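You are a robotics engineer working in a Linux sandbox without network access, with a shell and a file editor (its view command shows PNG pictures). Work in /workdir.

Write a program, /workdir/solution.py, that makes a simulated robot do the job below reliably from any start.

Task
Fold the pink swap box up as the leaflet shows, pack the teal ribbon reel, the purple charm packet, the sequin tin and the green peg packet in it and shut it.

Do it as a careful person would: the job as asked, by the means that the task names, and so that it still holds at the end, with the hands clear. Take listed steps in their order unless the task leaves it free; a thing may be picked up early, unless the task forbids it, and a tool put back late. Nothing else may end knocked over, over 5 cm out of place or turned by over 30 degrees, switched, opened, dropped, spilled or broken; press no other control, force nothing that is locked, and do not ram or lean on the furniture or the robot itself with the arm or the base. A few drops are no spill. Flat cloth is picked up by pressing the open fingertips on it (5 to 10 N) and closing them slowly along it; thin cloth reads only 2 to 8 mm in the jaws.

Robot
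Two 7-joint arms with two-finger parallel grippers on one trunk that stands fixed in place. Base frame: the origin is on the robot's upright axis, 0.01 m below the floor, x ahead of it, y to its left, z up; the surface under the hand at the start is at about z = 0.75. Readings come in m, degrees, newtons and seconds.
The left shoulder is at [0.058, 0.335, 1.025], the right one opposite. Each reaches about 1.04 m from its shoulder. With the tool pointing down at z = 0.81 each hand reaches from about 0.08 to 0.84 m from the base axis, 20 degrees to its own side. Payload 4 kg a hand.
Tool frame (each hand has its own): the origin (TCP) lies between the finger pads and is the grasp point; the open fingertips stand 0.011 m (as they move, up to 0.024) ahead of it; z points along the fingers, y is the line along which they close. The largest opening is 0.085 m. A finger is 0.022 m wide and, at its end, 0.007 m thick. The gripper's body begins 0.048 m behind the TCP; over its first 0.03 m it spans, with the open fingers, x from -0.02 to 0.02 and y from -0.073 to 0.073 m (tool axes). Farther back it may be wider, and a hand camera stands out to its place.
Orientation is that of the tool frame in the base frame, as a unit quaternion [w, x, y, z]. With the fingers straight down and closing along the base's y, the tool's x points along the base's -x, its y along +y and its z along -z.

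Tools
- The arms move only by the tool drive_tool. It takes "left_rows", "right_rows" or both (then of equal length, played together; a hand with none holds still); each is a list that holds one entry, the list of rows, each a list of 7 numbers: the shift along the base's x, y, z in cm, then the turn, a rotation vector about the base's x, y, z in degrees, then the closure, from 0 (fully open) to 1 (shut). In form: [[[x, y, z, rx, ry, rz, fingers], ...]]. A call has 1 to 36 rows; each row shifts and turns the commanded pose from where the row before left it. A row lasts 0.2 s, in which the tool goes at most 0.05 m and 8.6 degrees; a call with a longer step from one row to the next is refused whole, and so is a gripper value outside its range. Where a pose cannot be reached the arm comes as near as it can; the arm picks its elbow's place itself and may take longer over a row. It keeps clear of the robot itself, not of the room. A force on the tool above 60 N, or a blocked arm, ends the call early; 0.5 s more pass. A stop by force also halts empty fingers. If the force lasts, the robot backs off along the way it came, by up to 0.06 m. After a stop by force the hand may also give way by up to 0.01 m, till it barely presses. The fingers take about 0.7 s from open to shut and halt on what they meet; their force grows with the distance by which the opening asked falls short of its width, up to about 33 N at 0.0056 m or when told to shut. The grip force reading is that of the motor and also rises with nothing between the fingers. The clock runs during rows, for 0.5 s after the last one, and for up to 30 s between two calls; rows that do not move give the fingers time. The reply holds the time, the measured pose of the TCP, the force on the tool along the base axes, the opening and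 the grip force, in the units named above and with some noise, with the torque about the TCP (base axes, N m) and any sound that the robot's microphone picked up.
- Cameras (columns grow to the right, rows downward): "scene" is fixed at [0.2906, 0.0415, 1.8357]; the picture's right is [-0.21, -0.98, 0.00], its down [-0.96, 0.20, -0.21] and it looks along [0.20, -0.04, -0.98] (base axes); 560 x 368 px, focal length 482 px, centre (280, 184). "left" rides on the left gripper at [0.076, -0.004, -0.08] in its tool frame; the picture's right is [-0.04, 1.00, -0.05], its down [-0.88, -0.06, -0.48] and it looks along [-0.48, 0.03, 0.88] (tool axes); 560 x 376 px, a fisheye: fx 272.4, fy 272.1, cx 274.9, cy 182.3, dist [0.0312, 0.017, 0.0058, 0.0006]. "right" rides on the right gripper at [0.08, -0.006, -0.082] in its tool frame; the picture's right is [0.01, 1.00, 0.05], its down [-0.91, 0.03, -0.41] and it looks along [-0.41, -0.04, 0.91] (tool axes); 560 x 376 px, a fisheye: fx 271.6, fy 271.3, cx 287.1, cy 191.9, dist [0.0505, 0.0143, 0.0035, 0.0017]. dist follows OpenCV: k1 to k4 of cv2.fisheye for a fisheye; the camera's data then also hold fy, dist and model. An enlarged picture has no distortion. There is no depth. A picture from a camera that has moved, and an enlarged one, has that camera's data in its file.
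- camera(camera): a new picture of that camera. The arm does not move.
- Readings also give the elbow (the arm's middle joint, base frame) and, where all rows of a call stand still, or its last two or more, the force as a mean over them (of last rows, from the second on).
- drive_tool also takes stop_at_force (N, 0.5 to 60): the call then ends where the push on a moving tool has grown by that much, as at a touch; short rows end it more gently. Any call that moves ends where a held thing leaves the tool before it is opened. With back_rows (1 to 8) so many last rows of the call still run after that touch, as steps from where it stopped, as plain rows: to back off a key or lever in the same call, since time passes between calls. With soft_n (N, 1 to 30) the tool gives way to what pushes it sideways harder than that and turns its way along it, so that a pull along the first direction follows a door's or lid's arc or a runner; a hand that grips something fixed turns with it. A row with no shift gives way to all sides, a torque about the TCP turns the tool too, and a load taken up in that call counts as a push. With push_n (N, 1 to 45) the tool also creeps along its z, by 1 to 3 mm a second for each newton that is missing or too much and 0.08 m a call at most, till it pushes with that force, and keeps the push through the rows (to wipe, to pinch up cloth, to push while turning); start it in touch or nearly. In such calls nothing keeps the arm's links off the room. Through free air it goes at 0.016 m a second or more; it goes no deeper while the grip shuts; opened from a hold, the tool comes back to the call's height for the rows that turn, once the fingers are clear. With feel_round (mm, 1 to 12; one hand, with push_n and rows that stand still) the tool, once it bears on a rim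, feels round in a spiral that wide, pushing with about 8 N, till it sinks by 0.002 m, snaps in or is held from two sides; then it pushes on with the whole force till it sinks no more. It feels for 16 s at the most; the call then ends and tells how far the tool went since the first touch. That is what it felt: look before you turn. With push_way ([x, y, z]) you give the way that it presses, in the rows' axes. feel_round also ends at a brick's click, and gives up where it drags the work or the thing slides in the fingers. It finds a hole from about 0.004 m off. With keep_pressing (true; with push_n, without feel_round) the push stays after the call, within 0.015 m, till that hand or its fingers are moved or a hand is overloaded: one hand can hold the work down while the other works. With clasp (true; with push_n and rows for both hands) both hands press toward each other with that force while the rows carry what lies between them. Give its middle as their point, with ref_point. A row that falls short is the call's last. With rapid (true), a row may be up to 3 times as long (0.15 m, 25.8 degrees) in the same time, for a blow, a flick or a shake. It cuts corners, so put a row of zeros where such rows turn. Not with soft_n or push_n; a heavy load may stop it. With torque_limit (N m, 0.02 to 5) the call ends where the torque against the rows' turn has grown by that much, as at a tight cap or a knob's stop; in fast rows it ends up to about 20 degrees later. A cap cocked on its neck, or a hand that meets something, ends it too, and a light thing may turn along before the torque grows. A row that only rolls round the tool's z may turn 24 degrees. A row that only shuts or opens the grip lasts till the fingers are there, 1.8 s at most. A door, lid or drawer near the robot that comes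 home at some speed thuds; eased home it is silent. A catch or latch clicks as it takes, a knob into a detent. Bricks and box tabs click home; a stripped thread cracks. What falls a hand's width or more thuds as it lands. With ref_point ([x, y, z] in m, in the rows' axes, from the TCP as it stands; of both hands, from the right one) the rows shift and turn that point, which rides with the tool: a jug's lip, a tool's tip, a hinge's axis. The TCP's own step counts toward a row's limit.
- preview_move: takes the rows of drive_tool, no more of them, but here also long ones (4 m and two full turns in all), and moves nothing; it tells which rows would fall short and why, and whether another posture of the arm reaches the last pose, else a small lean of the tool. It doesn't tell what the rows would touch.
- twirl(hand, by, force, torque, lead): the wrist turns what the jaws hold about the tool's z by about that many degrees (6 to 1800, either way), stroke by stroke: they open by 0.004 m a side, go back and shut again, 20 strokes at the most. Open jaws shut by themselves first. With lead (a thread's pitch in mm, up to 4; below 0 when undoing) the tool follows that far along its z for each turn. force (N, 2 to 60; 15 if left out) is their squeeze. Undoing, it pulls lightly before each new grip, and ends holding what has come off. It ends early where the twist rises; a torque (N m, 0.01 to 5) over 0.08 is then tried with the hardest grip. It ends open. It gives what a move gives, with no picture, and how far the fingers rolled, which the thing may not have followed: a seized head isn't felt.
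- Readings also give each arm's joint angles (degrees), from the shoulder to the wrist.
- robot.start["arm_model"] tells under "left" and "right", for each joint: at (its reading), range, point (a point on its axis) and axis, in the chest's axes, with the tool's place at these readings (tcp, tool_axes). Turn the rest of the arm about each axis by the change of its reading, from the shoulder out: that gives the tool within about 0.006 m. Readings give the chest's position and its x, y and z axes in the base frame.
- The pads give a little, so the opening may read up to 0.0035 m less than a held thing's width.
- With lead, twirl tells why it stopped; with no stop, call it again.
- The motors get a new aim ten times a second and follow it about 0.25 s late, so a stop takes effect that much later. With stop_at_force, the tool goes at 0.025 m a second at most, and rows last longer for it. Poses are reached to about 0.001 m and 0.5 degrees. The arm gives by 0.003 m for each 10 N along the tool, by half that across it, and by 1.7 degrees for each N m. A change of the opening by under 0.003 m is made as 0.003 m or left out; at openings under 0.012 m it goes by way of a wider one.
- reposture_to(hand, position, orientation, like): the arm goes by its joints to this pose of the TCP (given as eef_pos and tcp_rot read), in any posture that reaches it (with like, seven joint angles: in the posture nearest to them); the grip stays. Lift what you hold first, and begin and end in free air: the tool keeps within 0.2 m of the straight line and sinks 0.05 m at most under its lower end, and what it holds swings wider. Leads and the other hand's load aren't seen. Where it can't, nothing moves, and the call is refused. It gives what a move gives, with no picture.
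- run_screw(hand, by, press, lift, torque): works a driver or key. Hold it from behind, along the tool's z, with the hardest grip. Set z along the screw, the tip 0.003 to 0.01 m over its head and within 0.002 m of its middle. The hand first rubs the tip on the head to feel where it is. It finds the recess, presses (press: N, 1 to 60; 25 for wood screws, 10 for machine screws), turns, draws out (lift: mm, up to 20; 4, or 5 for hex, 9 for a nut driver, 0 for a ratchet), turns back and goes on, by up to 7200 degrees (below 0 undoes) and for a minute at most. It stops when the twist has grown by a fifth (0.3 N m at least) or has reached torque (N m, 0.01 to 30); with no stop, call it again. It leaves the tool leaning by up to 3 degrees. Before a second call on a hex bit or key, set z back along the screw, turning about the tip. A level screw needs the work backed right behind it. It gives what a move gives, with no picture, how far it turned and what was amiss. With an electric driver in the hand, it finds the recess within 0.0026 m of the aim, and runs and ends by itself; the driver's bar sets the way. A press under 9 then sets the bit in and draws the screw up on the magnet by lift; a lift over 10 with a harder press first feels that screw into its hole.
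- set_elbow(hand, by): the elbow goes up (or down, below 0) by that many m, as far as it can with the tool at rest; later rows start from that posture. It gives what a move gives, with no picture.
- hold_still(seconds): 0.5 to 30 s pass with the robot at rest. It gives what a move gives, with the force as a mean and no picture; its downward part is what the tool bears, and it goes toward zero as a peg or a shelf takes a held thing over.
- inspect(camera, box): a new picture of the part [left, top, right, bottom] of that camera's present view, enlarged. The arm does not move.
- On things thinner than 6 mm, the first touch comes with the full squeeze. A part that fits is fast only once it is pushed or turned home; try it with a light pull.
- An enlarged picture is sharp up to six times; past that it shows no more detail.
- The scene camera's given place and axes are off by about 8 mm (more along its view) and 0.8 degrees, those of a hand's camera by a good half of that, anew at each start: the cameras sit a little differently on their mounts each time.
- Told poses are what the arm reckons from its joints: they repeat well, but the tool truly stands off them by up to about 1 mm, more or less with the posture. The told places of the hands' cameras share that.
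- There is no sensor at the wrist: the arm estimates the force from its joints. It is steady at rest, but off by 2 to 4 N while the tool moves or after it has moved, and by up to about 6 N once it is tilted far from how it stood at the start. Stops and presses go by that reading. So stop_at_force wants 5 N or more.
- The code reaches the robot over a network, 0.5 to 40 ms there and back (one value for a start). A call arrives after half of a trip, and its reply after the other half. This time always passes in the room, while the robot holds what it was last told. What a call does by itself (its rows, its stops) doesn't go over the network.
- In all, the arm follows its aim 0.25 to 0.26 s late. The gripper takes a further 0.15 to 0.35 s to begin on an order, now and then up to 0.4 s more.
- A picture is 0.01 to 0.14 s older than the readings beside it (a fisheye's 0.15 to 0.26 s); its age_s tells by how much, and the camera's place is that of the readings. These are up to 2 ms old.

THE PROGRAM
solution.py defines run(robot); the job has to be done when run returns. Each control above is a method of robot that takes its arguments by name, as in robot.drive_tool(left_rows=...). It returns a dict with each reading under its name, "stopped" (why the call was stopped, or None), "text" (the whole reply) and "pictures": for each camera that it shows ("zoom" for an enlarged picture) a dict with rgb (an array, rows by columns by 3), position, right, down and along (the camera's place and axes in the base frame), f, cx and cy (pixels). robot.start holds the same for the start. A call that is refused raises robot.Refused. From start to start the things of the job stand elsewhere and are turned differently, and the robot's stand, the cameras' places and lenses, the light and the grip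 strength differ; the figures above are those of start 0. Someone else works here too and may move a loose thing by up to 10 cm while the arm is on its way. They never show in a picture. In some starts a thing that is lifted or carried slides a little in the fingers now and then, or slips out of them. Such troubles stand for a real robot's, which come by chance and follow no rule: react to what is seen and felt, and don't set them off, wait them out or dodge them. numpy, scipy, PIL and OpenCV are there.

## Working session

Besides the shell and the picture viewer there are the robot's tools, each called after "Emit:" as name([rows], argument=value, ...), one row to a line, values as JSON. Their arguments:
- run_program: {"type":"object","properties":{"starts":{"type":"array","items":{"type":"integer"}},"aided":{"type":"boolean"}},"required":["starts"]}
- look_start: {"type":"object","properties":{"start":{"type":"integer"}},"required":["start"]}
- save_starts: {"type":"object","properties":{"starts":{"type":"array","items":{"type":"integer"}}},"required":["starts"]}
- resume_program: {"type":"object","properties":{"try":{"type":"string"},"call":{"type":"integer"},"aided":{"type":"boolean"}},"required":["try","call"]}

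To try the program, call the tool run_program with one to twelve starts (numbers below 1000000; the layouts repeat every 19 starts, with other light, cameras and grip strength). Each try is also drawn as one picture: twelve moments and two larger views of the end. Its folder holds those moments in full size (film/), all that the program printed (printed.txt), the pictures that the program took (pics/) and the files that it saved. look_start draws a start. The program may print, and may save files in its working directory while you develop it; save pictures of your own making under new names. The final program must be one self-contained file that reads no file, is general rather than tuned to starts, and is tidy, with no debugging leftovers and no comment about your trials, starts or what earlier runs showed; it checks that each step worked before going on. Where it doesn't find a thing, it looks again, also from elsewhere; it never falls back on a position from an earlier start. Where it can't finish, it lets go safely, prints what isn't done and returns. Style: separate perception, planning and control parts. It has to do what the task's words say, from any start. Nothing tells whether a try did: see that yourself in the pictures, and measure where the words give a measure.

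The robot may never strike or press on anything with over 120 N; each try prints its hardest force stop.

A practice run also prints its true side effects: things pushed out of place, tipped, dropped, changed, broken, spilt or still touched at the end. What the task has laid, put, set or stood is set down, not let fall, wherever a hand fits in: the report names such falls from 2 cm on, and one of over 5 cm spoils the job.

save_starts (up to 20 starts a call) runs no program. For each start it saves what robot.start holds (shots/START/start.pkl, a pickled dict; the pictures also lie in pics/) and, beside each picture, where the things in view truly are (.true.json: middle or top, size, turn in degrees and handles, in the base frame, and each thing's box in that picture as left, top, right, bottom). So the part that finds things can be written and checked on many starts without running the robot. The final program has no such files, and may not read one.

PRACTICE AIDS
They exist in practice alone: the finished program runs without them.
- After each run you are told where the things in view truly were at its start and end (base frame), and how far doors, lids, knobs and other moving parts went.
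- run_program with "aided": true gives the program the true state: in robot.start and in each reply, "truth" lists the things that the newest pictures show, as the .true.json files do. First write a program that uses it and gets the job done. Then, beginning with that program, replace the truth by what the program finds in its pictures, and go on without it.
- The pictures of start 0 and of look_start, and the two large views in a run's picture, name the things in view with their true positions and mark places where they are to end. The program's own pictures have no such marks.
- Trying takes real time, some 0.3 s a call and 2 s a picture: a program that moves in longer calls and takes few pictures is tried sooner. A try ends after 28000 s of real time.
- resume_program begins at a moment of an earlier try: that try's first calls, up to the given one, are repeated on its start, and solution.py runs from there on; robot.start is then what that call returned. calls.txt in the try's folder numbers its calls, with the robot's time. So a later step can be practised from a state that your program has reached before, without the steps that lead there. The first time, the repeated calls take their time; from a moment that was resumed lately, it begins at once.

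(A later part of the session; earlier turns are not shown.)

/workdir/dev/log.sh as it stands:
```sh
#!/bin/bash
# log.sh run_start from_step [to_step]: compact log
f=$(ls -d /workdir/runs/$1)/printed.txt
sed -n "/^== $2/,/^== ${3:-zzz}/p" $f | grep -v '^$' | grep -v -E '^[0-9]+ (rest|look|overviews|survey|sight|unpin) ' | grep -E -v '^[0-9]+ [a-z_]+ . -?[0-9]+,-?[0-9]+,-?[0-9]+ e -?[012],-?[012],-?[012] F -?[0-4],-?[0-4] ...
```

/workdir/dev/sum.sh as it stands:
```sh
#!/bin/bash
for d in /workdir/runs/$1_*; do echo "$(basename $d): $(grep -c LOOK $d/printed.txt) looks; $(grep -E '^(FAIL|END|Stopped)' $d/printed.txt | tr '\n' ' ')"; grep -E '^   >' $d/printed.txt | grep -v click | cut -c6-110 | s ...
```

Emit:
run_program(starts=[51,33,43,44,28,26,53,48], aided=true)

```text
start 51: the program ran to its end; ended at 1127 s after 553 calls; force stops 2, the hardest at 65 N; side effects: none; picture: runs/068_start51/film.png
truly, at the start (base frame, m): pink swap box middle [0.562, 0.046, 0.747], turned 16.0 degrees; teal ribbon reel middle [0.639, -0.229, 0.754], turned -65.0 degrees; pink swap box inside top [0.562, 0.047, 0.748], turned 16.0 degrees; purple charm packet middle [0.715, -0.443, 0.755], turned -29.0 degrees; sequin tin middle [0.695, 0.368, 0.755], turned -113.0 degrees; green peg packet middle [0.488, 0.444, 0.754], turned 50.0 degrees; pink swap box back wall middle [0.532, 0.153, 0.747], turned to -0.0 degrees (shut 90.0, open 0.0); pink swap box lid middle [0.504, 0.254, 0.747], turned to 0.0 degrees (shut 90.0, open 0.0); pink swap box left lid wing middle [0.411, 0.231, 0.747], turned to 0.0 degrees (shut 90.0, open 0.0); pink swap box left back ear middle [0.431, 0.124, 0.747], turned to 0.0 degrees (shut 90.0, open 0.0); pink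 swap box left front ear middle [0.491, -0.091, 0.747], turned to -0.0 degrees (shut 90.0, open 0.0); pink swap box right lid wing middle [0.595, 0.283, 0.747], turned to 0.0 degrees (shut 90.0, open 0.0); pink swap box right back ear middle [0.634, 0.18, 0.747], turned to 0.0 degrees (shut 90.0, open 0.0); pink swap box inner wall middle [0.606, -0.113, 0.747], turned to 0.0 degrees (shut 90.0, open 0.0); pink swap box wall top middle [0.599, -0.087, 0.747], turned to -0.0 degrees (shut 90.0, open 0.0); pink swap box lid flap middle [0.477, 0.351, 0.747], turned to 0.0 degrees (shut 90.0, open 0.0)
truly, at the end (base frame, m): pink swap box middle [0.475, -0.041, 0.747], turned 1.0 degrees; teal ribbon reel middle [0.519, -0.033, 0.757], turned -70.0 degrees; pink swap box inside top [0.475, -0.04, 0.748], turned 1.0 degrees; purple charm packet middle [0.513, -0.081, 0.758], turned 1.0 degrees; sequin tin middle [0.432, -0.025, 0.758], turned -119.0 degrees; green peg packet middle [0.443, -0.079, 0.757], turned 2.0 degrees; pink swap box wall top middle [0.477, -0.125, 0.795], turned to 89.7 degrees (shut 90.0, open 0.0); pink swap box front wall middle [0.477, -0.128, 0.771], turned to 89.5 degrees (shut 90.0, open 0.0); pink swap box left front ear middle [0.425, -0.126, 0.771], turned to 89.6 degrees (shut 90.0, open 0.0); pink swap box inner wall middle [0.477, -0.122, 0.771], turned to 90.9 degrees (shut 90.0, open 0.0); pink swap box lid flap middle [0.477, -0.117, 0.775], turned to 85.4 degrees (shut 90.0, open 0.0); pink swap box right front ear middle [0.529, -0.123, 0.771], turned to 89.6 degrees (shut 90.0, open 0.0); pink swap box lid middle [0.474, -0.034, 0.795], turned to 92.7 degrees (shut 90.0, open 0.0); pink swap box back wall middle [0.472, 0.046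, 0.771], turned to 87.4 degrees (shut 90.0, open 0.0); pink swap box left lid wing middle [0.4, -0.039, 0.776], turned to 96.9 degrees (shut 90.0, open 0.0); pink swap box left side middle [0.393, -0.043, 0.771], turned to 90.5 degrees (shut 90.0, open 0.0)
truly, parts that move: pink swap box back wall turns from 90 (shut) to 0 (open) degrees: -0 at the start, -0.1 to 90.5 on the way, 87.4 at the end; pink swap box lid turns from 90 (shut) to 0 (open) degrees: 0 at the start, -1.6 to 92.8 on the way, 92.7 at the end; pink swap box left lid wing turns from 90 (shut) to 0 (open) degrees: 0 at the start, 0 to 164.3 on the way, 96.9 at the end; pink swap box left back ear turns from 90 (shut) to 0 (open) degrees: 0 at the start, -60.9 to 159.9 on the way, 89.4 at the end; pink swap box left front ear turns from 90 (shut) to 0 (open) degrees: -0 at the start, -61 to 166.9 on the way, 89.6 at the end; pink swap box right lid wing turns from 90 (shut) to 0 (open) degrees: 0 at the start, 0 to 161.3 on the way, 95 at the end; pink swap box right back ear turns from 90 (shut) to 0 (open) degrees: 0 at the start, -68.1 to 161.9 on the way, 89.4 at the end; pink swap box inner wall turns from 90 (shut) to 0 (open) degrees: 0 at the start, 0 to 109.4 on the way, 90.9 at the end

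start 33: the program ran to its end; ended at 934 s after 436 calls; force stops 0; side effects: none; picture: runs/068_start33/film.png
truly, at the start (base frame, m): pink swap box middle [0.52, 0.113, 0.744], turned 162.0 degrees; teal ribbon reel middle [0.549, 0.36, 0.752], turned -75.0 degrees; pink swap box inside top [0.52, 0.112, 0.745], turned 162.0 degrees; purple charm packet middle [0.814, -0.235, 0.751], turned -134.0 degrees; sequin tin middle [0.637, 0.348, 0.752], turned 94.0 degrees; green peg packet middle [0.635, -0.285, 0.752], turned 116.0 degrees; pink swap box inner wall middle [0.572, 0.27, 0.744], turned to 0.0 degrees (shut 90.0, open 0.0); pink swap box wall top middle [0.563, 0.244, 0.744], turned to -0.0 degrees (shut 90.0, open 0.0); pink swap box front wall middle [0.555, 0.218, 0.744], turned to -0.0 degrees (shut 90.0, open 0.0); pink swap box right front ear middle [0.455, 0.253, 0.744], turned to -0.0 degrees (shut 90.0, open 0.0); pink swap box left front ear middle [0.656, 0.187, 0.744], turned to -0.0 degrees (shut 90.0, open 0.0); pink swap box right side middle [0.42, 0.146, 0.744], turned to 0.0 degrees (shut 90.0, open 0.0); pink swap box lid middle [0.453, -0.093, 0.744], turned to 0.0 degrees (shut 90.0, open 0.0); pink swap box left side middle [0.621, 0.08, 0.744], turned to 0.0 degrees (shut 90.0, open 0.0); pink swap box right lid wing middle [0.362, -0.066, 0.744], turned to 0.0 degrees (shut 90.0, open 0.0); pink swap box left lid wing middle [0.543, -0.125, 0.744], turned to 0.0 degrees (shut 90.0, open 0.0)
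truly, at the end (base frame, m): pink swap box middle [0.433, 0.045, 0.744], turned -177.0 degrees; pink swap box inside top [0.433, 0.044, 0.745], turned -177.0 degrees; pink swap box wall top middle [0.428, 0.129, 0.792], turned to 90.6 degrees (shut 90.0, open 0.0); pink swap box front wall middle [0.428, 0.132, 0.768], turned to 89.5 degrees (shut 90.0, open 0.0); pink swap box left front ear middle [0.48, 0.131, 0.768], turned to 89.6 degrees (shut 90.0, open 0.0); pink swap box inner wall middle [0.428, 0.125, 0.768], turned to 90.0 degrees (shut 90.0, open 0.0); pink swap box lid flap middle [0.428, 0.121, 0.769], turned to 84.6 degrees (shut 90.0, open 0.0); pink swap box lid middle [0.433, 0.038, 0.79], turned to 93.6 degrees (shut 90.0, open 0.0); pink swap box back wall middle [0.437, -0.042, 0.768], turned to 87.5 degrees (shut 90.0, open 0.0); pink swap box left side middle [0.514, 0.05, 0.768], turned to 90.0 degrees (shut 90.0, open 0.0); pink swap box left lid wing middle [0.508, 0.045, 0.772], turned to 94.1 degrees (shut 90.0, open 0.0); pink swap box right side middle [0.351, 0.041, 0.768], turned to 89.9 degrees (shut 90.0, open 0.0)
truly, parts that move: pink swap box inner wall turns from 90 (shut) to 0 (open) degrees: 0 at the start, 0 to 108.8 on the way, 90 at the end; pink swap box wall top turns from 90 (shut) to 0 (open) degrees: -0 at the start, -0 to 97.1 on the way, 90.6 at the end; pink swap box front wall turns from 90 (shut) to 0 (open) degrees: -0 at the start, -0.1 to 90.7 on the way, 89.5 at the end; pink swap box right front ear turns from 90 (shut) to 0 (open) degrees: -0 at the start, -55.5 to 161.8 on the way, 89.6 at the end; pink swap box left front ear turns from 90 (shut) to 0 (open) degrees: -0 at the start, -68.3 to 149.7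 on the way, 89.6 at the end; pink swap box right side turns from 90 (shut) to 0 (open) degrees: 0 at the start, 0 to 153.7 on the way, 89.9 at the end; pink swap box lid turns from 90 (shut) to 0 (open) degrees: 0 at the start, -2.3 to 93.6 on the way, 93.6 at the end; pink swap box left side turns from 90 (shut) to 0 (open) degrees: 0 at the start, 0 to 157.6 on the way, 90 at the end

start 43: the program ran to its end; ended at 995 s after 474 calls; force stops 0; side effects: none; picture: runs/068_start43/film.png
truly, at the start (base frame, m): pink swap box middle [0.493, 0.102, 0.733], turned -159.0 degrees; teal ribbon reel middle [0.634, 0.286, 0.741], turned 174.0 degrees; pink swap box inside top [0.494, 0.1, 0.734], turned -159.0 degrees; purple charm packet middle [0.834, 0.324, 0.74], turned -97.0 degrees; sequin tin middle [0.363, -0.269, 0.741], turned 164.0 degrees; green peg packet middle [0.373, -0.128, 0.74], turned 5.0 degrees; pink swap box left front ear middle [0.551, 0.244, 0.733], turned to -0.0 degrees (shut 90.0, open 0.0); pink swap box lid middle [0.57, -0.1, 0.733], turned to 0.0 degrees (shut 90.0, open 0.0); pink swap box wall top middle [0.444, 0.231, 0.733], turned to -0.0 degrees (shut 90.0, open 0.0); pink swap box inner wall middle [0.434, 0.256, 0.733], turned to 0.0 degrees (shut 90.0, open 0.0); pink swap box right lid wing middle [0.482, -0.137, 0.733], turned to 0.0 degrees (shut 90.0, open 0.0); pink swap box front wall middle [0.453, 0.205, 0.733], turned to -0.0 degrees (shut 90.0, open 0.0); pink swap box left side middle [0.592, 0.139, 0.733], turned to 0.0 degrees (shut 90.0, open 0.0); pink swap box back wall middle [0.533, -0.002, 0.733], turned to -0.0 degrees (shut 90.0, open 0.0); pink swap box lid flap middle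 [0.606, -0.195, 0.733], turned to 0.0 degrees (shut 90.0, open 0.0); pink swap box right back ear middle [0.434, -0.039, 0.733], turned to 0.0 degrees (shut 90.0, open 0.0)
truly, at the end (base frame, m): pink swap box middle [0.448, 0.04, 0.733], turned -178.0 degrees; pink swap box inside top [0.448, 0.038, 0.734], turned -178.0 degrees; pink swap box wall top middle [0.446, 0.123, 0.781], turned to 89.7 degrees (shut 90.0, open 0.0); pink swap box front wall middle [0.446, 0.127, 0.757], turned to 89.4 degrees (shut 90.0, open 0.0); pink swap box lid flap middle [0.446, 0.115, 0.766], turned to 88.1 degrees (shut 90.0, open 0.0); pink swap box inner wall middle [0.446, 0.12, 0.757], turned to 89.5 degrees (shut 90.0, open 0.0); pink swap box lid middle [0.449, 0.033, 0.783], turned to 91.2 degrees (shut 90.0, open 0.0); pink swap box back wall middle [0.451, -0.048, 0.757], turned to 87.3 degrees (shut 90.0, open 0.0); pink swap box left lid wing middle [0.524, 0.039, 0.765], turned to 96.1 degrees (shut 90.0, open 0.0); pink swap box left side middle [0.53, 0.043, 0.757], turned to 90.0 degrees (shut 90.0, open 0.0); pink swap box right side middle [0.367, 0.037, 0.757], turned to 89.9 degrees (shut 90.0, open 0.0)
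truly, parts that move: pink swap box left front ear turns from 90 (shut) to 0 (open) degrees: -0 at the start, -68.5 to 155.4 on the way, 89.6 at the end; pink swap box lid turns from 90 (shut) to 0 (open) degrees: 0 at the start, -2.4 to 91.9 on the way, 91.2 at the end; pink swap box wall top turns from 90 (shut) to 0 (open) degrees: -0 at the start, -0.1 to 97.7 on the way, 89.7 at the end; pink swap box inner wall turns from 90 (shut) to 0 (open) degrees: 0 at the start, 0 to 108.4 on the way, 89.5 at the end; pink swap box right lid wing turns from 90 (shut) to 0 (open) degrees: 0 at the start, 0 to 164.2 on the way, 97.5 at the end; pink swap box front wall turns from 90 (shut) to 0 (open) degrees: -0 at the start, -0.1 to 90.7 on the way, 89.4 at the end; pink swap box left side turns from 90 (shut) to 0 (open) degrees: 0 at the start, 0 to 157.7 on the way, 90 at the end; pink swap box back wall turns from 90 (shut) to 0 (open) degrees: -0 at the start, -0 to 90.5 on the way, 87.3 at the end

start 44: the program ran to its end; ended at 916 s after 423 calls; force stops 0; side effects: none; picture: runs/068_start44/film.png
truly, at the start (base frame, m): pink swap box middle [0.4, 0.136, 0.746], turned 170.0 degrees; teal ribbon reel middle [0.402, 0.498, 0.755], turned 150.0 degrees; pink swap box inside top [0.4, 0.134, 0.748], turned 170.0 degrees; purple charm packet middle [0.577, -0.122, 0.754], turned -158.0 degrees; sequin tin middle [0.455, -0.303, 0.754], turned -136.0 degrees; green peg packet middle [0.4, 0.375, 0.753], turned -105.0 degrees; pink swap box inner wall middle [0.429, 0.299, 0.746], turned to 0.0 degrees (shut 90.0, open 0.0); pink swap box back wall middle [0.38, 0.027, 0.746], turned to -0.0 degrees (shut 90.0, open 0.0);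 pink swap box lid middle [0.361, -0.077, 0.746], turned to -0.0 degrees (shut 90.0, open 0.0); pink swap box wall top middle [0.425, 0.272, 0.746], turned to -0.0 degrees (shut 90.0, open 0.0); pink swap box left lid wing middle [0.455, -0.097, 0.746], turned to 0.0 degrees (shut 90.0, open 0.0); pink swap box left back ear middle [0.484, 0.009, 0.746], turned to 0.0 degrees (shut 90.0, open 0.0); pink swap box right lid wing middle [0.267, -0.063, 0.746], turned to 0.0 degrees (shut 90.0, open 0.0); pink swap box front wall middle [0.42, 0.245, 0.746], turned to -0.0 degrees (shut 90.0, open 0.0); pink swap box right back ear middle [0.277, 0.046, 0.746], turned to 0.0 degrees (shut 90.0, open 0.0); pink swap box left front ear middle [0.524, 0.228, 0.746], turned to -0.0 degrees (shut 90.0, open 0.0)
truly, at the end (base frame, m): pink swap box middle [0.417, 0.047, 0.746], turned -176.0 degrees; pink swap box inside top [0.417, 0.045, 0.748], turned -176.0 degrees; pink swap box wall top middle [0.411, 0.13, 0.794], turned to 91.4 degrees (shut 90.0, open 0.0); pink swap box left front ear middle [0.463, 0.134, 0.77], turned to 89.6 degrees (shut 90.0, open 0.0); pink swap box front wall middle [0.411, 0.133, 0.77], turned to 89.5 degrees (shut 90.0, open 0.0); pink swap box inner wall middle [0.411, 0.127, 0.77], turned to 89.1 degrees (shut 90.0, open 0.0); pink swap box lid flap middle [0.412, 0.122, 0.771], turned to 84.3 degrees (shut 90.0, open 0.0); pink swap box lid middle [0.417, 0.04, 0.792], turned to 93.9 degrees (shut 90.0, open 0.0); pink swap box left side middle [0.498, 0.052, 0.77], turned to 90.0 degrees (shut 90.0, open 0.0); pink swap box left lid wing middle [0.491, 0.047, 0.774], turned to 97.9 degrees (shut 90.0, open 0.0); pink swap box back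 wall middle [0.423, -0.041, 0.77], turned to 87.5 degrees (shut 90.0, open 0.0); pink swap box right lid wing middle [0.343, 0.037, 0.774], turned to 99.1 degrees (shut 90.0, open 0.0); pink swap box right side middle [0.335, 0.041, 0.77], turned to 90.0 degrees (shut 90.0, open 0.0); leaflet middle [0.734, 0.093, 0.877], turned -85.0 degrees
truly, parts that move: pink swap box inner wall turns from 90 (shut) to 0 (open) degrees: 0 at the start, 0 to 108.4 on the way, 89.1 at the end; pink swap box back wall turns from 90 (shut) to 0 (open) degrees: -0 at the start, -0 to 90.5 on the way, 87.5 at the end; pink swap box lid turns from 90 (shut) to 0 (open) degrees: -0 at the start, -2 to 93.9 on the way, 93.9 at the end; pink swap box wall top turns from 90 (shut) to 0 (open) degrees: -0 at the start, -0 to 96.9 on the way, 91.4 at the end; pink swap box left lid wing turns from 90 (shut) to 0 (open) degrees: 0 at the start, 0 to 164.1 on the way, 97.9 at the end; pink swap box left back ear turns from 90 (shut) to 0 (open) degrees: 0 at the start, -69.2 to 160 on the way, 89.4 at the end; pink swap box right lid wing turns from 90 (shut) to 0 (open) degrees: 0 at the start, 0 to 166 on the way, 99.1 at the end; pink swap box front wall turns from 90 (shut) to 0 (open) degrees: -0 at the start, -0 to 90.6 on the way, 89.5 at the end

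start 28: the program ran to its end; ended at 1014 s after 490 calls; force stops 0; side effects: none; picture: runs/068_start28/film.png
truly, at the start (base frame, m): pink swap box middle [0.544, 0.028, 0.739], turned 174.0 degrees; teal ribbon reel middle [0.51, 0.476, 0.747], turned -5.0 degrees; pink swap box inside top [0.543, 0.026, 0.741], turned 174.0 degrees; purple charm packet middle [0.651, -0.362, 0.747], turned -75.0 degrees; sequin tin middle [0.438, 0.31, 0.747], turned 5.0 degrees; green peg packet middle [0.754, -0.32, 0.746], turned -76.0 degrees; pink swap box lid middle [0.52, -0.187, 0.739], turned to 0.0 degrees (shut 90.0, open 0.0); pink swap box lid flap middle [0.508, -0.288, 0.739], turned to 0.0 degrees (shut 90.0, open 0.0); pink swap box right lid wing middle [0.424, -0.18, 0.739], turned to 0.0 degrees (shut 90.0, open 0.0); pink swap box left lid wing middle [0.614, -0.201, 0.739], turned to 0.0 degrees (shut 90.0, open 0.0); pink swap box back wall middle [0.531, -0.082, 0.739], turned to -0.0 degrees (shut 90.0, open 0.0); pink swap box right back ear middle [0.427, -0.07, 0.739], turned to 0.0 degrees (shut 90.0, open 0.0); pink swap box left back ear middle [0.636, -0.094, 0.739], turned to 0.0 degrees (shut 90.0, open 0.0); pink swap box inner wall middle [0.562, 0.192, 0.739], turned to 0.0 degrees (shut 90.0, open 0.0); pink swap box wall top middle [0.559, 0.165, 0.739], turned to -0.0 degrees (shut 90.0, open 0.0); pink swap box right front ear middle [0.451, 0.151, 0.739], turned to -0.0 degrees (shut 90.0, open 0.0)
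truly, at the end (base frame, m): pink swap box middle [0.482, 0.044, 0.739], turned -180.0 degrees; pink swap box inside top [0.482, 0.042, 0.741], turned -180.0 degrees; pink swap box wall top middle [0.482, 0.128, 0.787], turned to 88.1 degrees (shut 90.0, open 0.0); pink swap box front wall middle [0.482, 0.131, 0.763], turned to 89.5 degrees (shut 90.0, open 0.0); pink swap box inner wall middle [0.482, 0.124, 0.764], turned to 92.4 degrees (shut 90.0, open 0.0); pink swap box lid flap middle [0.482, 0.12, 0.769], turned to 85.8 degrees (shut 90.0, open 0.0); pink swap box lid middle [0.482, 0.037, 0.788], turned to 92.4 degrees (shut 90.0, open 0.0); pink swap box back wall middle [0.482, -0.044, 0.763], turned to 87.3 degrees (shut 90.0, open 0.0); pink swap box right side middle [0.401, 0.044, 0.763], turned to 90.0 degrees (shut 90.0, open 0.0); pink swap box left lid wing middle [0.557, 0.041, 0.769], turned to 95.8 degrees (shut 90.0, open 0.0); pink swap box left side middle [0.564, 0.044, 0.763], turned to 89.8 degrees (shut 90.0, open 0.0)
truly, parts that move: pink swap box lid turns from 90 (shut) to 0 (open) degrees: 0 at the start, -2.2 to 92.4 on the way, 92.4 at the end; pink swap box lid flap turns from 90 (shut) to 0 (open) degrees: 0 at the start, 0 to 112.6 on the way, 85.8 at the end; pink swap box right lid wing turns from 90 (shut) to 0 (open) degrees: 0 at the start, 0 to 161.4 on the way, 95.8 at the end; pink swap box left lid wing turns from 90 (shut) to 0 (open) degrees: 0 at the start, 0 to 161.6 on the way, 95.8 at the end; pink swap box back wall turns from 90 (shut) to 0 (open) degrees: -0 at the start, -0.3 to 90.5 on the way, 87.3 at the end; pink swap box right back ear turns from 90 (shut) to 0 (open) degrees: 0 at the start, -53.7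 to 159.8 on the way, 89.4 at the end; pink swap box left back ear turns from 90 (shut) to 0 (open) degrees: 0 at the start, -64.8 to 158.8 on the way, 89.4 at the end; pink swap box inner wall turns from 90 (shut) to 0 (open) degrees: 0 at the start, 0 to 108.7 on the way, 92.4 at the end

start 26: the program ran to its end; ended at 553 s after 243 calls; force stops 0; side effects: none; picture: runs/068_start26/film.png
truly, at the start (base frame, m): pink swap box middle [0.518, -0.134, 0.737], turned -175.0 degrees; teal ribbon reel middle [0.554, -0.576, 0.745], turned -37.0 degrees; pink swap box inside top [0.519, -0.136, 0.738], turned -175.0 degrees; purple charm packet middle [0.684, 0.081, 0.744], turned -19.0 degrees; sequin tin middle [0.46, -0.522, 0.745], turned 178.0 degrees; green peg packet middle [0.573, 0.115, 0.745], turned 162.0 degrees; pink swap box inner wall middle [0.504, 0.031, 0.737], turned to 0.0 degrees (shut 90.0, open 0.0); pink swap box wall top middle [0.506, 0.004, 0.737], turned to -0.0 degrees (shut 90.0, open 0.0); pink swap box front wall middle [0.509, -0.024, 0.737], turned to -0.0 degrees (shut 90.0, open 0.0); pink swap box right front ear middle [0.403, -0.031, 0.737], turned to -0.0 degrees (shut 90.0, open 0.0); pink swap box left front ear middle [0.614, -0.013, 0.737], turned to -0.0 degrees (shut 90.0, open 0.0); pink swap box right side middle [0.413, -0.143, 0.737], turned to 0.0 degrees (shut 90.0, open 0.0); pink swap box lid flap middle [0.546, -0.45, 0.737], turned to 0.0 degrees (shut 90.0, open 0.0); pink swap box right lid wing middle [0.442, -0.361, 0.737], turned to 0.0 degrees (shut 90.0, open 0.0); pink swap box left side middle [0.624, -0.125, 0.737], turned to 0.0 degrees (shut 90.0, open 0.0);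 pink swap box lid middle [0.537, -0.349, 0.737], turned to 0.0 degrees (shut 90.0, open 0.0)
truly, at the end (base frame, m): pink swap box middle [0.541, 0.029, 0.737], turned -180.0 degrees; teal ribbon reel middle [0.554, -0.576, 0.745], turned -37.0 degrees; pink swap box inside top [0.541, 0.027, 0.738], turned -180.0 degrees; purple charm packet middle [0.693, 0.376, 0.744], turned 0.0 degrees; sequin tin middle [0.38, -0.592, 0.745], turned -156.0 degrees; green peg packet middle [0.573, 0.404, 0.745], turned -180.0 degrees; pink swap box lid flap middle [0.542, -0.288, 0.737], turned to 0.0 degrees (shut 90.0, open 0.0); pink swap box right lid wing middle [0.446, -0.191, 0.737], turned to 0.0 degrees (shut 90.0, open 0.0); pink swap box inner wall middle [0.541, 0.138, 0.803], turned to 41.8 degrees (shut 90.0, open 0.0); pink swap box wall top middle [0.541, 0.146, 0.778], turned to 18.0 degrees (shut 90.0, open 0.0); pink swap box lid middle [0.542, -0.187, 0.737], turned to -0.0 degrees (shut 90.0, open 0.0); pink swap box right front ear middle [0.488, 0.11, 0.762], turned to 93.1 degrees (shut 90.0, open 0.0); pink swap box front wall middle [0.541, 0.13, 0.756], turned to 52.2 degrees (shut 90.0, open 0.0); pink swap box left lid wing middle [0.637, -0.19, 0.737], turned to 0.0 degrees (shut 90.0, open 0.0); pink swap box left front ear middle [0.598, 0.117, 0.765], turned to 80.4 degrees (shut 90.0, open 0.0); pink swap box right back ear middle [0.486, -0.056, 0.762], turned to 87.6 degrees (shut 90.0, open 0.0)
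truly, parts that move: pink swap box inner wall turns from 90 (shut) to 0 (open) degrees: 0 at the start, 0 to 78.5 on the way, 41.8 at the end; pink swap box wall top turns from 90 (shut) to 0 (open) degrees: -0 at the start, -0 to 41.7 on the way, 18 at the end; pink swap box front wall turns from 90 (shut) to 0 (open) degrees: -0 at the start, -0 to 92.1 on the way, 52.2 at the end; pink swap box right front ear turns from 90 (shut) to 0 (open) degrees: -0 at the start, -63.3 to 172 on the way, 93.1 at the end; pink swap box left front ear turns from 90 (shut) to 0 (open) degrees: -0 at the start, -47.8 to 135.4 on the way, 80.4 at the end; pink swap box right side turns from 90 (shut) to 0 (open) degrees: 0 at the start, 0 to 156 on the way, 87.9 at the end; pink swap box lid flap turns from 90 (shut) to 0 (open) degrees: 0 at the start, 0 to 0 on the way, 0 at the end; pink swap box right lid wing turns from 90 (shut) to 0 (open) degrees: 0 at the start, 0 to 0 on the way, 0 at the end

start 53: the program ran to its end; ended at 978 s after 461 calls; force stops 0; side effects: none; picture: runs/068_start53/film.png
truly, at the start (base frame, m): pink swap box middle [0.579, 0.137, 0.733], turned -150.0 degrees; teal ribbon reel middle [0.511, 0.513, 0.741], turned -2.0 degrees; pink swap box inside top [0.58, 0.135, 0.735], turned -150.0 degrees; purple charm packet middle [0.384, 0.374, 0.741], turned 8.0 degrees; sequin tin middle [0.561, -0.271, 0.742], turned 41.0 degrees; green peg packet middle [0.725, -0.22, 0.741], turned -169.0 degrees; pink swap box right back ear middle [0.544, -0.011, 0.733], turned to 0.0 degrees (shut 90.0, open 0.0); pink swap box left front ear middle [0.614, 0.287, 0.733], turned to -0.0 degrees (shut 90.0, open 0.0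); pink swap box right side middle [0.488, 0.084, 0.733], turned to 0.0 degrees (shut 90.0, open 0.0); pink swap box inner wall middle [0.496, 0.28, 0.733], turned to 0.0 degrees (shut 90.0, open 0.0); pink swap box right lid wing middle [0.607, -0.101, 0.733], turned to 0.0 degrees (shut 90.0, open 0.0); pink swap box wall top middle [0.51, 0.256, 0.733], turned to -0.0 degrees (shut 90.0, open 0.0); pink swap box front wall middle [0.524, 0.233, 0.733], turned to -0.0 degrees (shut 90.0, open 0.0); pink swap box back wall middle [0.635, 0.041, 0.733], turned to -0.0 degrees (shut 90.0, open 0.0); pink swap box lid middle [0.688, -0.05, 0.733], turned to 0.0 degrees (shut 90.0, open 0.0); pink swap box left side middle [0.671, 0.19, 0.733], turned to 0.0 degrees (shut 90.0, open 0.0)
truly, at the end (base frame, m): pink swap box inside top [0.519, 0.04, 0.735], turned -176.0 degrees; pink swap box wall top middle [0.514, 0.125, 0.782], turned to 87.5 degrees (shut 90.0, open 0.0); pink swap box front wall middle [0.513, 0.128, 0.758], turned to 89.5 degrees (shut 90.0, open 0.0); pink swap box inner wall middle [0.514, 0.121, 0.758], turned to 93.0 degrees (shut 90.0, open 0.0); pink swap box lid flap middle [0.514, 0.117, 0.762], turned to 85.7 degrees (shut 90.0, open 0.0); pink swap box lid middle [0.52, 0.034, 0.782], turned to 92.5 degrees (shut 90.0, open 0.0); pink swap box right lid wing middle [0.445, 0.032, 0.763], turned to 97.3 degrees (shut 90.0, open 0.0); pink swap box right side middle [0.438, 0.036, 0.758], turned to 90.7 degrees (shut 90.0, open 0.0); pink swap box back wall middle [0.525, -0.046, 0.758], turned to 87.4 degrees (shut 90.0, open 0.0); pink swap box left lid wing middle [0.594, 0.042, 0.763], turned to 95.8 degrees (shut 90.0, open 0.0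); pink swap box left side middle [0.601, 0.047, 0.758], turned to 89.4 degrees (shut 90.0, open 0.0)
truly, parts that move: pink swap box right back ear turns from 90 (shut) to 0 (open) degrees: 0 at the start, -55.2 to 161 on the way, 89.4 at the end; pink swap box left front ear turns from 90 (shut) to 0 (open) degrees: -0 at the start, -60.3 to 143.3 on the way, 89.6 at the end; pink swap box right side turns from 90 (shut) to 0 (open) degrees: 0 at the start, 0 to 153.6 on the way, 90.7 at the end; pink swap box inner wall turns from 90 (shut) to 0 (open) degrees: 0 at the start, 0 to 109 on the way, 93 at the end; pink swap box right lid wing turns from 90 (shut) to 0 (open) degrees: 0 at the start, 0 to 164.2 on the way, 97.3 at the end; pink swap box wall top turns from 90 (shut) to 0 (open) degrees: -0 at the start, -0 to 96.8 on the way, 87.5 at the end; pink swap box front wall turns from 90 (shut) to 0 (open) degrees: -0 at the start, -0.1 to 91.3 on the way, 89.5 at the end; pink swap box back wall turns from 90 (shut) to 0 (open) degrees: -0 at the start, -0 to 90.5 on the way, 87.4 at the end

start 48: the program ran to its end; ended at 890 s after 411 calls; force stops 0; side effects: none; picture: runs/068_start48/film.png
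truly, at the start (base frame, m): pink swap box middle [0.484, -0.096, 0.744], turned -20.0 degrees; teal ribbon reel middle [0.745, -0.366, 0.752], turned 37.0 degrees; pink swap box inside top [0.484, -0.094, 0.746], turned -20.0 degrees; purple charm packet middle [0.494, 0.484, 0.752], turned 62.0 degrees; sequin tin middle [0.48, 0.365, 0.753], turned -105.0 degrees; green peg packet middle [0.454, -0.385, 0.752], turned -6.0 degrees; pink swap box left lid wing middle [0.469, 0.143, 0.744], turned to 0.0 degrees (shut 90.0, open 0.0); pink swap box front wall middle [0.446, -0.2, 0.744], turned to -0.0 degrees (shut 90.0, open 0.0); pink swap box wall top middle [0.436, -0.225, 0.744], turned to -0.0 degrees (shut 90.0, open 0.0); pink swap box inner wall middle [0.427, -0.251, 0.744], turned to 0.0 degrees (shut 90.0, open 0.0); pink swap box left front ear middle [0.346, -0.165, 0.744], turned to -0.0 degrees (shut 90.0, open 0.0); pink swap box left back ear middle [0.423, 0.044, 0.744], turned to 0.0 degrees (shut 90.0, open 0.0); pink swap box lid middle [0.558, 0.108, 0.744], turned to 0.0 degrees (shut 90.0, open 0.0); pink swap box right front ear middle [0.544, -0.237, 0.744], turned to -0.0 degrees (shut 90.0, open 0.0); pink swap box left side middle [0.385, -0.059, 0.744], turned to 0.0 degrees (shut 90.0, open 0.0); pink swap box lid flap middle [0.593, 0.202, 0.744], turned to 0.0 degrees (shut 90.0, open 0.0)
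truly, at the end (base frame, m): pink swap box middle [0.42, -0.047, 0.744], turned -5.0 degrees; teal ribbon reel middle [0.461, -0.013, 0.755], turned 35.0 degrees; pink swap box inside top [0.42, -0.046, 0.746], turned -5.0 degrees; purple charm packet middle [0.455, -0.076, 0.755], turned -4.0 degrees; sequin tin middle [0.384, -0.005, 0.756], turned -131.0 degrees; green peg packet middle [0.384, -0.071, 0.755], turned -4.0 degrees; pink swap box wall top middle [0.413, -0.131, 0.792], turned to 91.1 degrees (shut 90.0, open 0.0); pink swap box right front ear middle [0.465, -0.135, 0.768], turned to 89.6 degrees (shut 90.0, open 0.0); pink swap box front wall middle [0.413, -0.134, 0.768], turned to 89.5 degrees (shut 90.0, open 0.0); pink swap box inner wall middle [0.413, -0.127, 0.768], turned to 89.4 degrees (shut 90.0, open 0.0); pink swap box lid flap middle [0.414, -0.123, 0.77], turned to 84.6 degrees (shut 90.0, open 0.0); pink swap box left front ear middle [0.361, -0.126, 0.768], turned to 89.6 degrees (shut 90.0, open 0.0); pink swap box lid middle [0.42, -0.04, 0.791], turned to 93.6 degrees (shut 90.0, open 0.0); pink swap box right side middle [0.501, -0.054, 0.768], turned to 90.0 degrees (shut 90.0, open 0.0); pink swap box right lid wing middle [0.495, -0.049, 0.772], turned to 95.8 degrees (shut 90.0, open 0.0); pink swap box back wall middle [0.427, 0.04, 0.768], turned to 87.5 degrees (shut 90.0, open 0.0)
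truly, parts that move: pink swap box left lid wing turns from 90 (shut) to 0 (open) degrees: 0 at the start, 0 to 163.5 on the way, 97.1 at the end; pink swap box front wall turns from 90 (shut) to 0 (open) degrees: -0 at the start, -0.1 to 90.7 on the way, 89.5 at the end; pink swap box wall top turns from 90 (shut) to 0 (open) degrees: -0 at the start, -0.1 to 96.9 on the way, 91.1 at the end; pink swap box inner wall turns from 90 (shut) to 0 (open) degrees: 0 at the start, 0 to 108.4 on the way, 89.4 at the end; pink swap box left front ear turns from 90 (shut) to 0 (open) degrees: -0 at the start, -65.3 to 157.5 on the way, 89.6 at the end; pink swap box left back ear turns from 90 (shut) to 0 (open) degrees: 0 at the start, -65.3 to 162.1 on the way, 89.4 at the end; pink swap box lid turns from 90 (shut) to 0 (open) degrees: 0 at the start, -2.3 to 93.6 on the way, 93.6 at the end; pink swap box right front ear turns from 90 (shut) to 0 (open) degrees: -0 at the start, -68.2 to 153.7 on the way, 89.6 at the end
```

```bash
cd /workdir && dev/sum.sh 068 | cut -c1-200; python3 dev/stats.py '068_*'
```

```text
068_start26: 14 looks; FAIL fold_wall_top the wall top does not lie flat END inner=42 top=18 front=52 NFE=93 FFE=80 NS=88 flap=0 NW=0 FS=81 lid=-0 NBE=88 back=-0 FBE=85 FW=0 
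068_start28: 38 looks; END lid=92 flap=86 NW=96 FW=96 back=87 NBE=89 FBE=89 inner=92 top=88 NFE=90 NS=90 front=90 FS=90 FFE=90 
      1 stopped in row 4 (right hand): the held thing left the tool; the commanded pose is now the measured one
068_start33: 35 looks; END inner=90 top=91 front=90 NFE=90 FFE=90 NS=90 lid=94 FS=90 NW=98 FW=94 flap=85 NBE=89 back=88 FBE=89 
068_start43: 35 looks; END FFE=90 lid=91 top=90 inner=90 NW=98 front=89 FS=90 back=87 flap=88 NBE=89 NS=90 NFE=90 FBE=89 FW=96 
068_start44: 34 looks; END inner=89 back=88 lid=94 top=91 FW=98 FBE=89 NW=99 front=90 NBE=89 FFE=90 NFE=90 flap=84 NS=90 FS=90 
068_start48: 35 looks; END NW=97 front=90 top=91 inner=89 NFE=90 NBE=89 lid=94 FFE=90 NS=90 flap=85 back=88 FBE=89 FW=96 FS=90 
068_start51: 42 looks; END back=87 lid=93 NW=97 NBE=89 NFE=90 FW=95 FBE=89 inner=91 top=90 flap=85 NS=90 FS=90 front=90 FFE=90 
      1 stopped in row 11 (right hand): the force on the tool passed its limit at 65 N (the readings are from aft
      1 stopped in row 12 (right hand): the force on the tool passed its limit at 62 N (the readings are from aft
      1 stopped in row 3 (left hand): the held thing left the tool; the commanded pose is now the measured one
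068_start53: 35 looks; END NBE=89 FFE=90 NS=91 inner=93 NW=97 top=88 front=90 back=87 lid=92 FS=89 NFE=90 FBE=89 FW=96 flap=86 
['26', '28', '33', '43', '44', '48', '51', '53']
survey 21 21 21 21 21 21 21 22 | F9  
make_room 45 30 15 44 29 14 15 30 | F7  
raise_near_sid 26 25 25 25 26 25 25 25 | F44 fit0.87 err4 NS 13..94 d-12 NFE -35..-22 d4 NBE -41..1 d33
slide_to_work_ 13 12 12 12 12 12 12 12 | F4 fit0.80 err4 
raise_far_side 21 21 21 21 21 21 21 21 | F39 fit0.72 err2 FS 18..93 d-2 FFE -40..-23 d-2 FBE -37..-22 d1
fold_ears 40 39 39 39 39 39 40 39 | F43 fit0.84 err2 NS 82..88 d1 FS 84..88 d1 NFE 85..94 d1 FFE 72..85 d1 NBE 85..89 d3 FBE 84..87 d2
raise_front_wa 27 28 27 27 27 29 27 27 | F35 fit0.58 err4 inner 13..27 d-15 front 38..44 d8
fold_wall_top 4 4 4 4 4 10 10 | F49  
lock_inner_wal 22 20 18 18 19 24 27 | F33 fit0.86 err2 NS 88..90 d-3 FS 90..93 d3 front 84..99 d10
raise_back_wal 31 31 31 31 31 31 31 | F38 fit0.79 err3 flap 16..20 d-2
fold_flap 17 17 17 17 18 17 17 | F33 fit0.76 err4 flap 22..61 d-3
fold_wings 43 36 34 35 35 36 34 | F27 fit0.62 err4 NW 4..100 d3 FW 18..99 d7
pack 143 114 128 90 90 168 113 | F7 fit0.68 err7 
stand_lid_up 25 25 25 25 25 25 25 | F38 fit0.78 err5 back 2..42 d-3 lid -2..3 d4 flap 55..62 d4
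shut_lid | F23 fit0.49 err4 lid 74..89 d-6 flap 44..80 d-31
```

```bash
cd /workdir; dev/log.sh 068_start26 raise_far_side | grep -v ' pin ' | cut -c1-135 | head -48
```

```text
== raise_far_side 105 t 218.1
112 LOOK fit 0.79 [1 -1 1 y0] moved 1 
115 trace l 3,-136,1 e 3,-14,5 F 0,-17,1  [1 5 1 y1] 
116 trace l 5,-113,37 e 5,-15,13 F 3,-16,11  [1 12 1 y2] FS=49
117 trace l 0,-148,31 e 0,0,0 F -1,1,2  [1 11 1 y2] FS=21
119 LOOK fit 0.74 [0 -2 1 y-1] moved 12 FS 21/21
122 trace l 26,-66,25 e 1,-9,14 F 3,-7,16  [0 -2 1 y0] FFE=-12 FS=142 FBE=-12
123 fold_up   [0 -2 1 y0] FFE=-48 FS=152 FBE=-48
124 trace l 25,-117,30 e 0,0,0 F 0,3,-1  [0 -2 1 y0] FFE=-22 FS=89 FBE=-22
126 LOOK fit 0.78 [1 -1 1 y0] moved 1 FS 89/89 FFE -23/-22 FBE -22/-22
== fold_ears 126 t 275.5
129 fold_ear l 57,54,15 e 0,-2,0 F 2,-1,0  [-8 -11 1 y-3] NFE=172 NS=81
130 fold_ear l 114,63,14 e -2,-1,-1 F -1,0,0  [-8 -11 1 y-3] NFE=93
133 fold_ear l 56,-57,15 e -1,0,0 F 3,1,0  [-7 -11 1 y-3] FFE=135
134 fold_ear l 115,-64,14 e -1,0,-1 F 0,1,0  [-7 -11 1 y-3] FFE=72 FS=86
136 LOOK fit 0.93 [0 -1 1 y0] moved 12 NS 82/81 FS 86/86 NFE 94/93 FFE 72/72
149 LOOK fit 0.94 [2 0 1 y0] moved 2 
152 fold_ear r -55,58,15 e 1,-1,0 F -1,0,0  [2 0 1 y0] NS=86 NBE=161
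153 fold_ear r -115,64,16 e 0,0,1 F 0,0,1  [2 0 1 y0] NBE=88
156 fold_ear r -55,-58,16 e 0,0,1 F -1,0,0  [2 0 1 y0] FS=83 FBE=159
157 fold_ear r -116,-63,16 e 0,1,1 F 1,1,0  [2 0 1 y0] FBE=85
159 LOOK fit 0.95 [1 -1 1 y0] moved 1 NS 87/86 FS 84/83 NBE 88/88 FBE 86/85
== raise_front_wall 166 t 364.2
173 LOOK fit 0.92 [1 0 1 y0] moved 0 
176 trace l 45,104,37 e 0,-1,1 F 1,-1,0  [1 0 1 y0] NS=92
179 trace l 46,-105,37 e 1,0,1 F -1,1,1  [1 0 1 y0] FS=90
182 trace l 197,-1,1 e 18,-1,2 F 25,1,8  [-2 -1 1 y0] 
183 trace l 170,-2,33 e 6,-2,4 F 7,0,4  [-6 -1 1 y0] inner=51 top=12
184 trace l 205,0,32 e 0,0,0 F -1,0,0  [-6 -1 1 y0] inner=24 top=1
186 LOOK fit 0.60 [-1 0 1 y0] moved 5 inner 25/24
190 trace l 64,1,87 e -1,1,3 F 3,0,5 g36.0/0  [-1 0 1 y0] inner=47 top=10 front=78 FFE=86 FS=78
191 trace l 161,1,76 e 0,1,1 F -1,-2,2 g36.0/0  [-1 0 1 y0] inner=25 top=1 front=38 FFE=72
193 LOOK fit 0.74 [1 3 1 y1] moved 4 front 39/38 inner 25/25
== fold_wall_top 193 t 422.4
196 trace l 116,1,61 e 0,1,0 F 3,0,2  [1 3 1 y1] inner=27 front=70 FFE=83 FS=75
197 trace l 81,0,57 e 0,0,22 F 7,12,39  [1 3 1 y1] inner=78 top=11 front=91 NFE=103 FFE=92 FS=78
198 trace l 81,0,62 e 0,0,2 F 4,1,2  [1 3 1 y1] inner=65 top=9
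199 trace l 77,1,57 e -4,1,23 F 3,12,40  [1 3 1 y1] inner=76 top=15 NFE=101
200 square_fr l 165,1,70 e -1,1,0 F -1,-1,3  [1 2 1 y1] inner=42 top=1 front=51 NFE=93 FFE=78
202 trace l 98,1,44 e -1,1,-1 F 2,0,-2  [1 2 1 y1] front=90 FFE=90
203 trace l 86,-1,57 e 4,-1,22 F 15,12,37  [1 2 1 y1] inner=66 top=19 front=92 NFE=138 FFE=98 NS=90
204 trace l 81,0,62 e 0,0,2 F 4,-1,3  [1 2 1 y1] inner=61 top=14 NFE=105 FFE=93
205 trace l 76,0,57 e -5,0,24 F 0,12,42  [1 2 1 y1] inner=69 top=21 NFE=102
206 square_fr l 166,0,70 e 1,0,0 F 0,-1,2  [1 2 1 y1] inner=42 top=8 front=52 NFE=93 FFE=79
208 trace l 98,0,46 e 0,0,1 F 0,0,-1  [1 2 1 y1] front=89 FFE=89
209 trace l 86,-2,57 e 4,-2,22 F 14,12,37  [1 2 1 y1] inner=64 top=22 front=92 NFE=130 FFE=97
210 trace l 82,-1,61 e 1,-1,1 F 2,0,4  [1 2 1 y1] inner=60 top=16 NFE=101 FFE=93
211 trace l 77,-1,57 e -4,-1,25 F 3,12,41  [1 2 1 y1] inner=64 top=27 NFE=98 FS=80
```

```bash
cd /workdir && dev/log.sh 068_start51 fold_wall_top raise_back | cut -c1-125 | head -20;  dev/log.sh 068_start53 fold_wall_top lock_inn | cut -c1-125; grep -B1 -A1 'passed its limit' runs/068_start51/printed.txt | cut -c1-110
```

```text
== fold_wall_top 161 t 367.4
164 trace r 116,0,60 e 0,0,-1 F 0,2,0  [-1 2 1 y-1] inner=30 FS=81 front=68 FFE=85
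165 trace r 77,-1,56 e -4,-1,21 F 3,11,41  [-1 2 1 y-1] NFE=109 inner=48 top=43 front=91 FFE=97
166 trace r 80,-1,61 e -1,-1,1 F 1,1,2  [-1 2 1 y-1] NFE=90 inner=41 top=32 FFE=93
167 trace r 76,-1,51 e -5,-1,17 F 0,7,34  [-1 2 1 y-1] inner=27 top=93 FS=89 front=87 FFE=89
168 square_fr r 165,0,69 e 0,0,-1 F -2,0,0  [-1 2 1 y-1] top=47 front=50 FFE=87
170 trace r 98,-1,45 e -1,-1,0 F 1,0,1  [-1 2 1 y-1] front=86 FFE=89
171 trace r 81,-1,51 e 0,-1,16 F 8,8,33  [-1 2 1 y-1] NFE=95 top=89 front=91 FFE=94
== lock_inner_wall 171 t 397.6
172 lock_inne l -25,1,4 e -1,-6,17 F -4,1,32  [-1 2 1 y-1] 
173 trace r 81,-2,51 e 10,-2,11 F 19,7,25  [-1 2 1 y-1] top=91
174 stroke_in   [-1 2 1 y0] 
175 trace r 54,-1,34 e -3,-1,1 F 0,0,3  [-1 2 1 y0] NFE=90 inner=46 top=95 front=88 FFE=90
176 trace r 46,0,12 e -2,0,0 F 0,0,4  [-1 2 1 y0] inner=53 top=97
177 trace r 73,1,9 e -13,1,0 F -19,0,-1  [13 3 1 y-1] inner=90 top=78
178 trace r 72,0,6 e -14,0,9 F -16,4,19  [13 3 1 y-1] 
179 trace r 80,0,10 e -6,0,-3 F -9,-1,-1  [13 3 1 y-1] inner=108 top=70 front=90
180 trace r 79,-1,4 e -7,-1,7 F -5,3,15  [13 3 1 y-1] 
181 trace r 82,1,6 e -8,1,-3 F -13,0,-4  [13 3 1 y-1] 
182 trace r 82,1,4 e -8,1,7 F -9,5,15  [13 3 1 y-1] inner=100 top=80
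== fold_wall_top 176 t 396.6
179 trace l 116,0,61 e -1,0,0 F 1,0,-1  [1 2 0 y1] FFE=85 front=71 FS=80
180 trace l 76,0,55 e -5,0,20 F 2,6,34  [1 2 0 y1] FFE=97 inner=41 top=49 front=91 FS=82 NFE=108
181 trace l 79,0,62 e -2,0,2 F -1,-3,2  [1 2 0 y1] FFE=94 inner=35 top=36 NFE=90
182 trace l 76,0,50 e -5,0,16 F -1,9,31  [1 2 0 y1] FFE=89 inner=23 top=94 front=87 FS=89
183 square_fr l 164,1,71 e -1,1,1 F 0,-1,0  [1 2 0 y1] FFE=87 inner=25 top=47 front=50
185 trace l 98,1,46 e -1,1,1 F 0,-1,1  [1 2 0 y1] FFE=89 front=86
186 trace l 82,-1,50 e 0,-1,15 F 8,7,29  [1 2 0 y1] FFE=94 top=89 front=91 NFE=96
== lock_inner_wall 186 t 425.2
488 shut_lid r 66,0,105 e 0,0,0 F -1,0,2  [3 0 1 y-1] 
   > stopped in row 11 (right hand): the force on the tool passed its limit at 65 N (the readings are from aft
489 shut_lid r 68,1,88 e 2,1,38 F 0,1,10 STOP [3 0 1 y-1] lid=78
--
515 shut_lid r 65,1,105 e -1,1,0 F 0,0,2  [2 0 1 y0] 
   > stopped in row 12 (right hand): the force on the tool passed its limit at 62 N (the readings are from aft
516 shut_lid r 66,0,88 e 0,0,38 F 1,-1,6 STOP [2 0 1 y0] lid=80 flap=93
```

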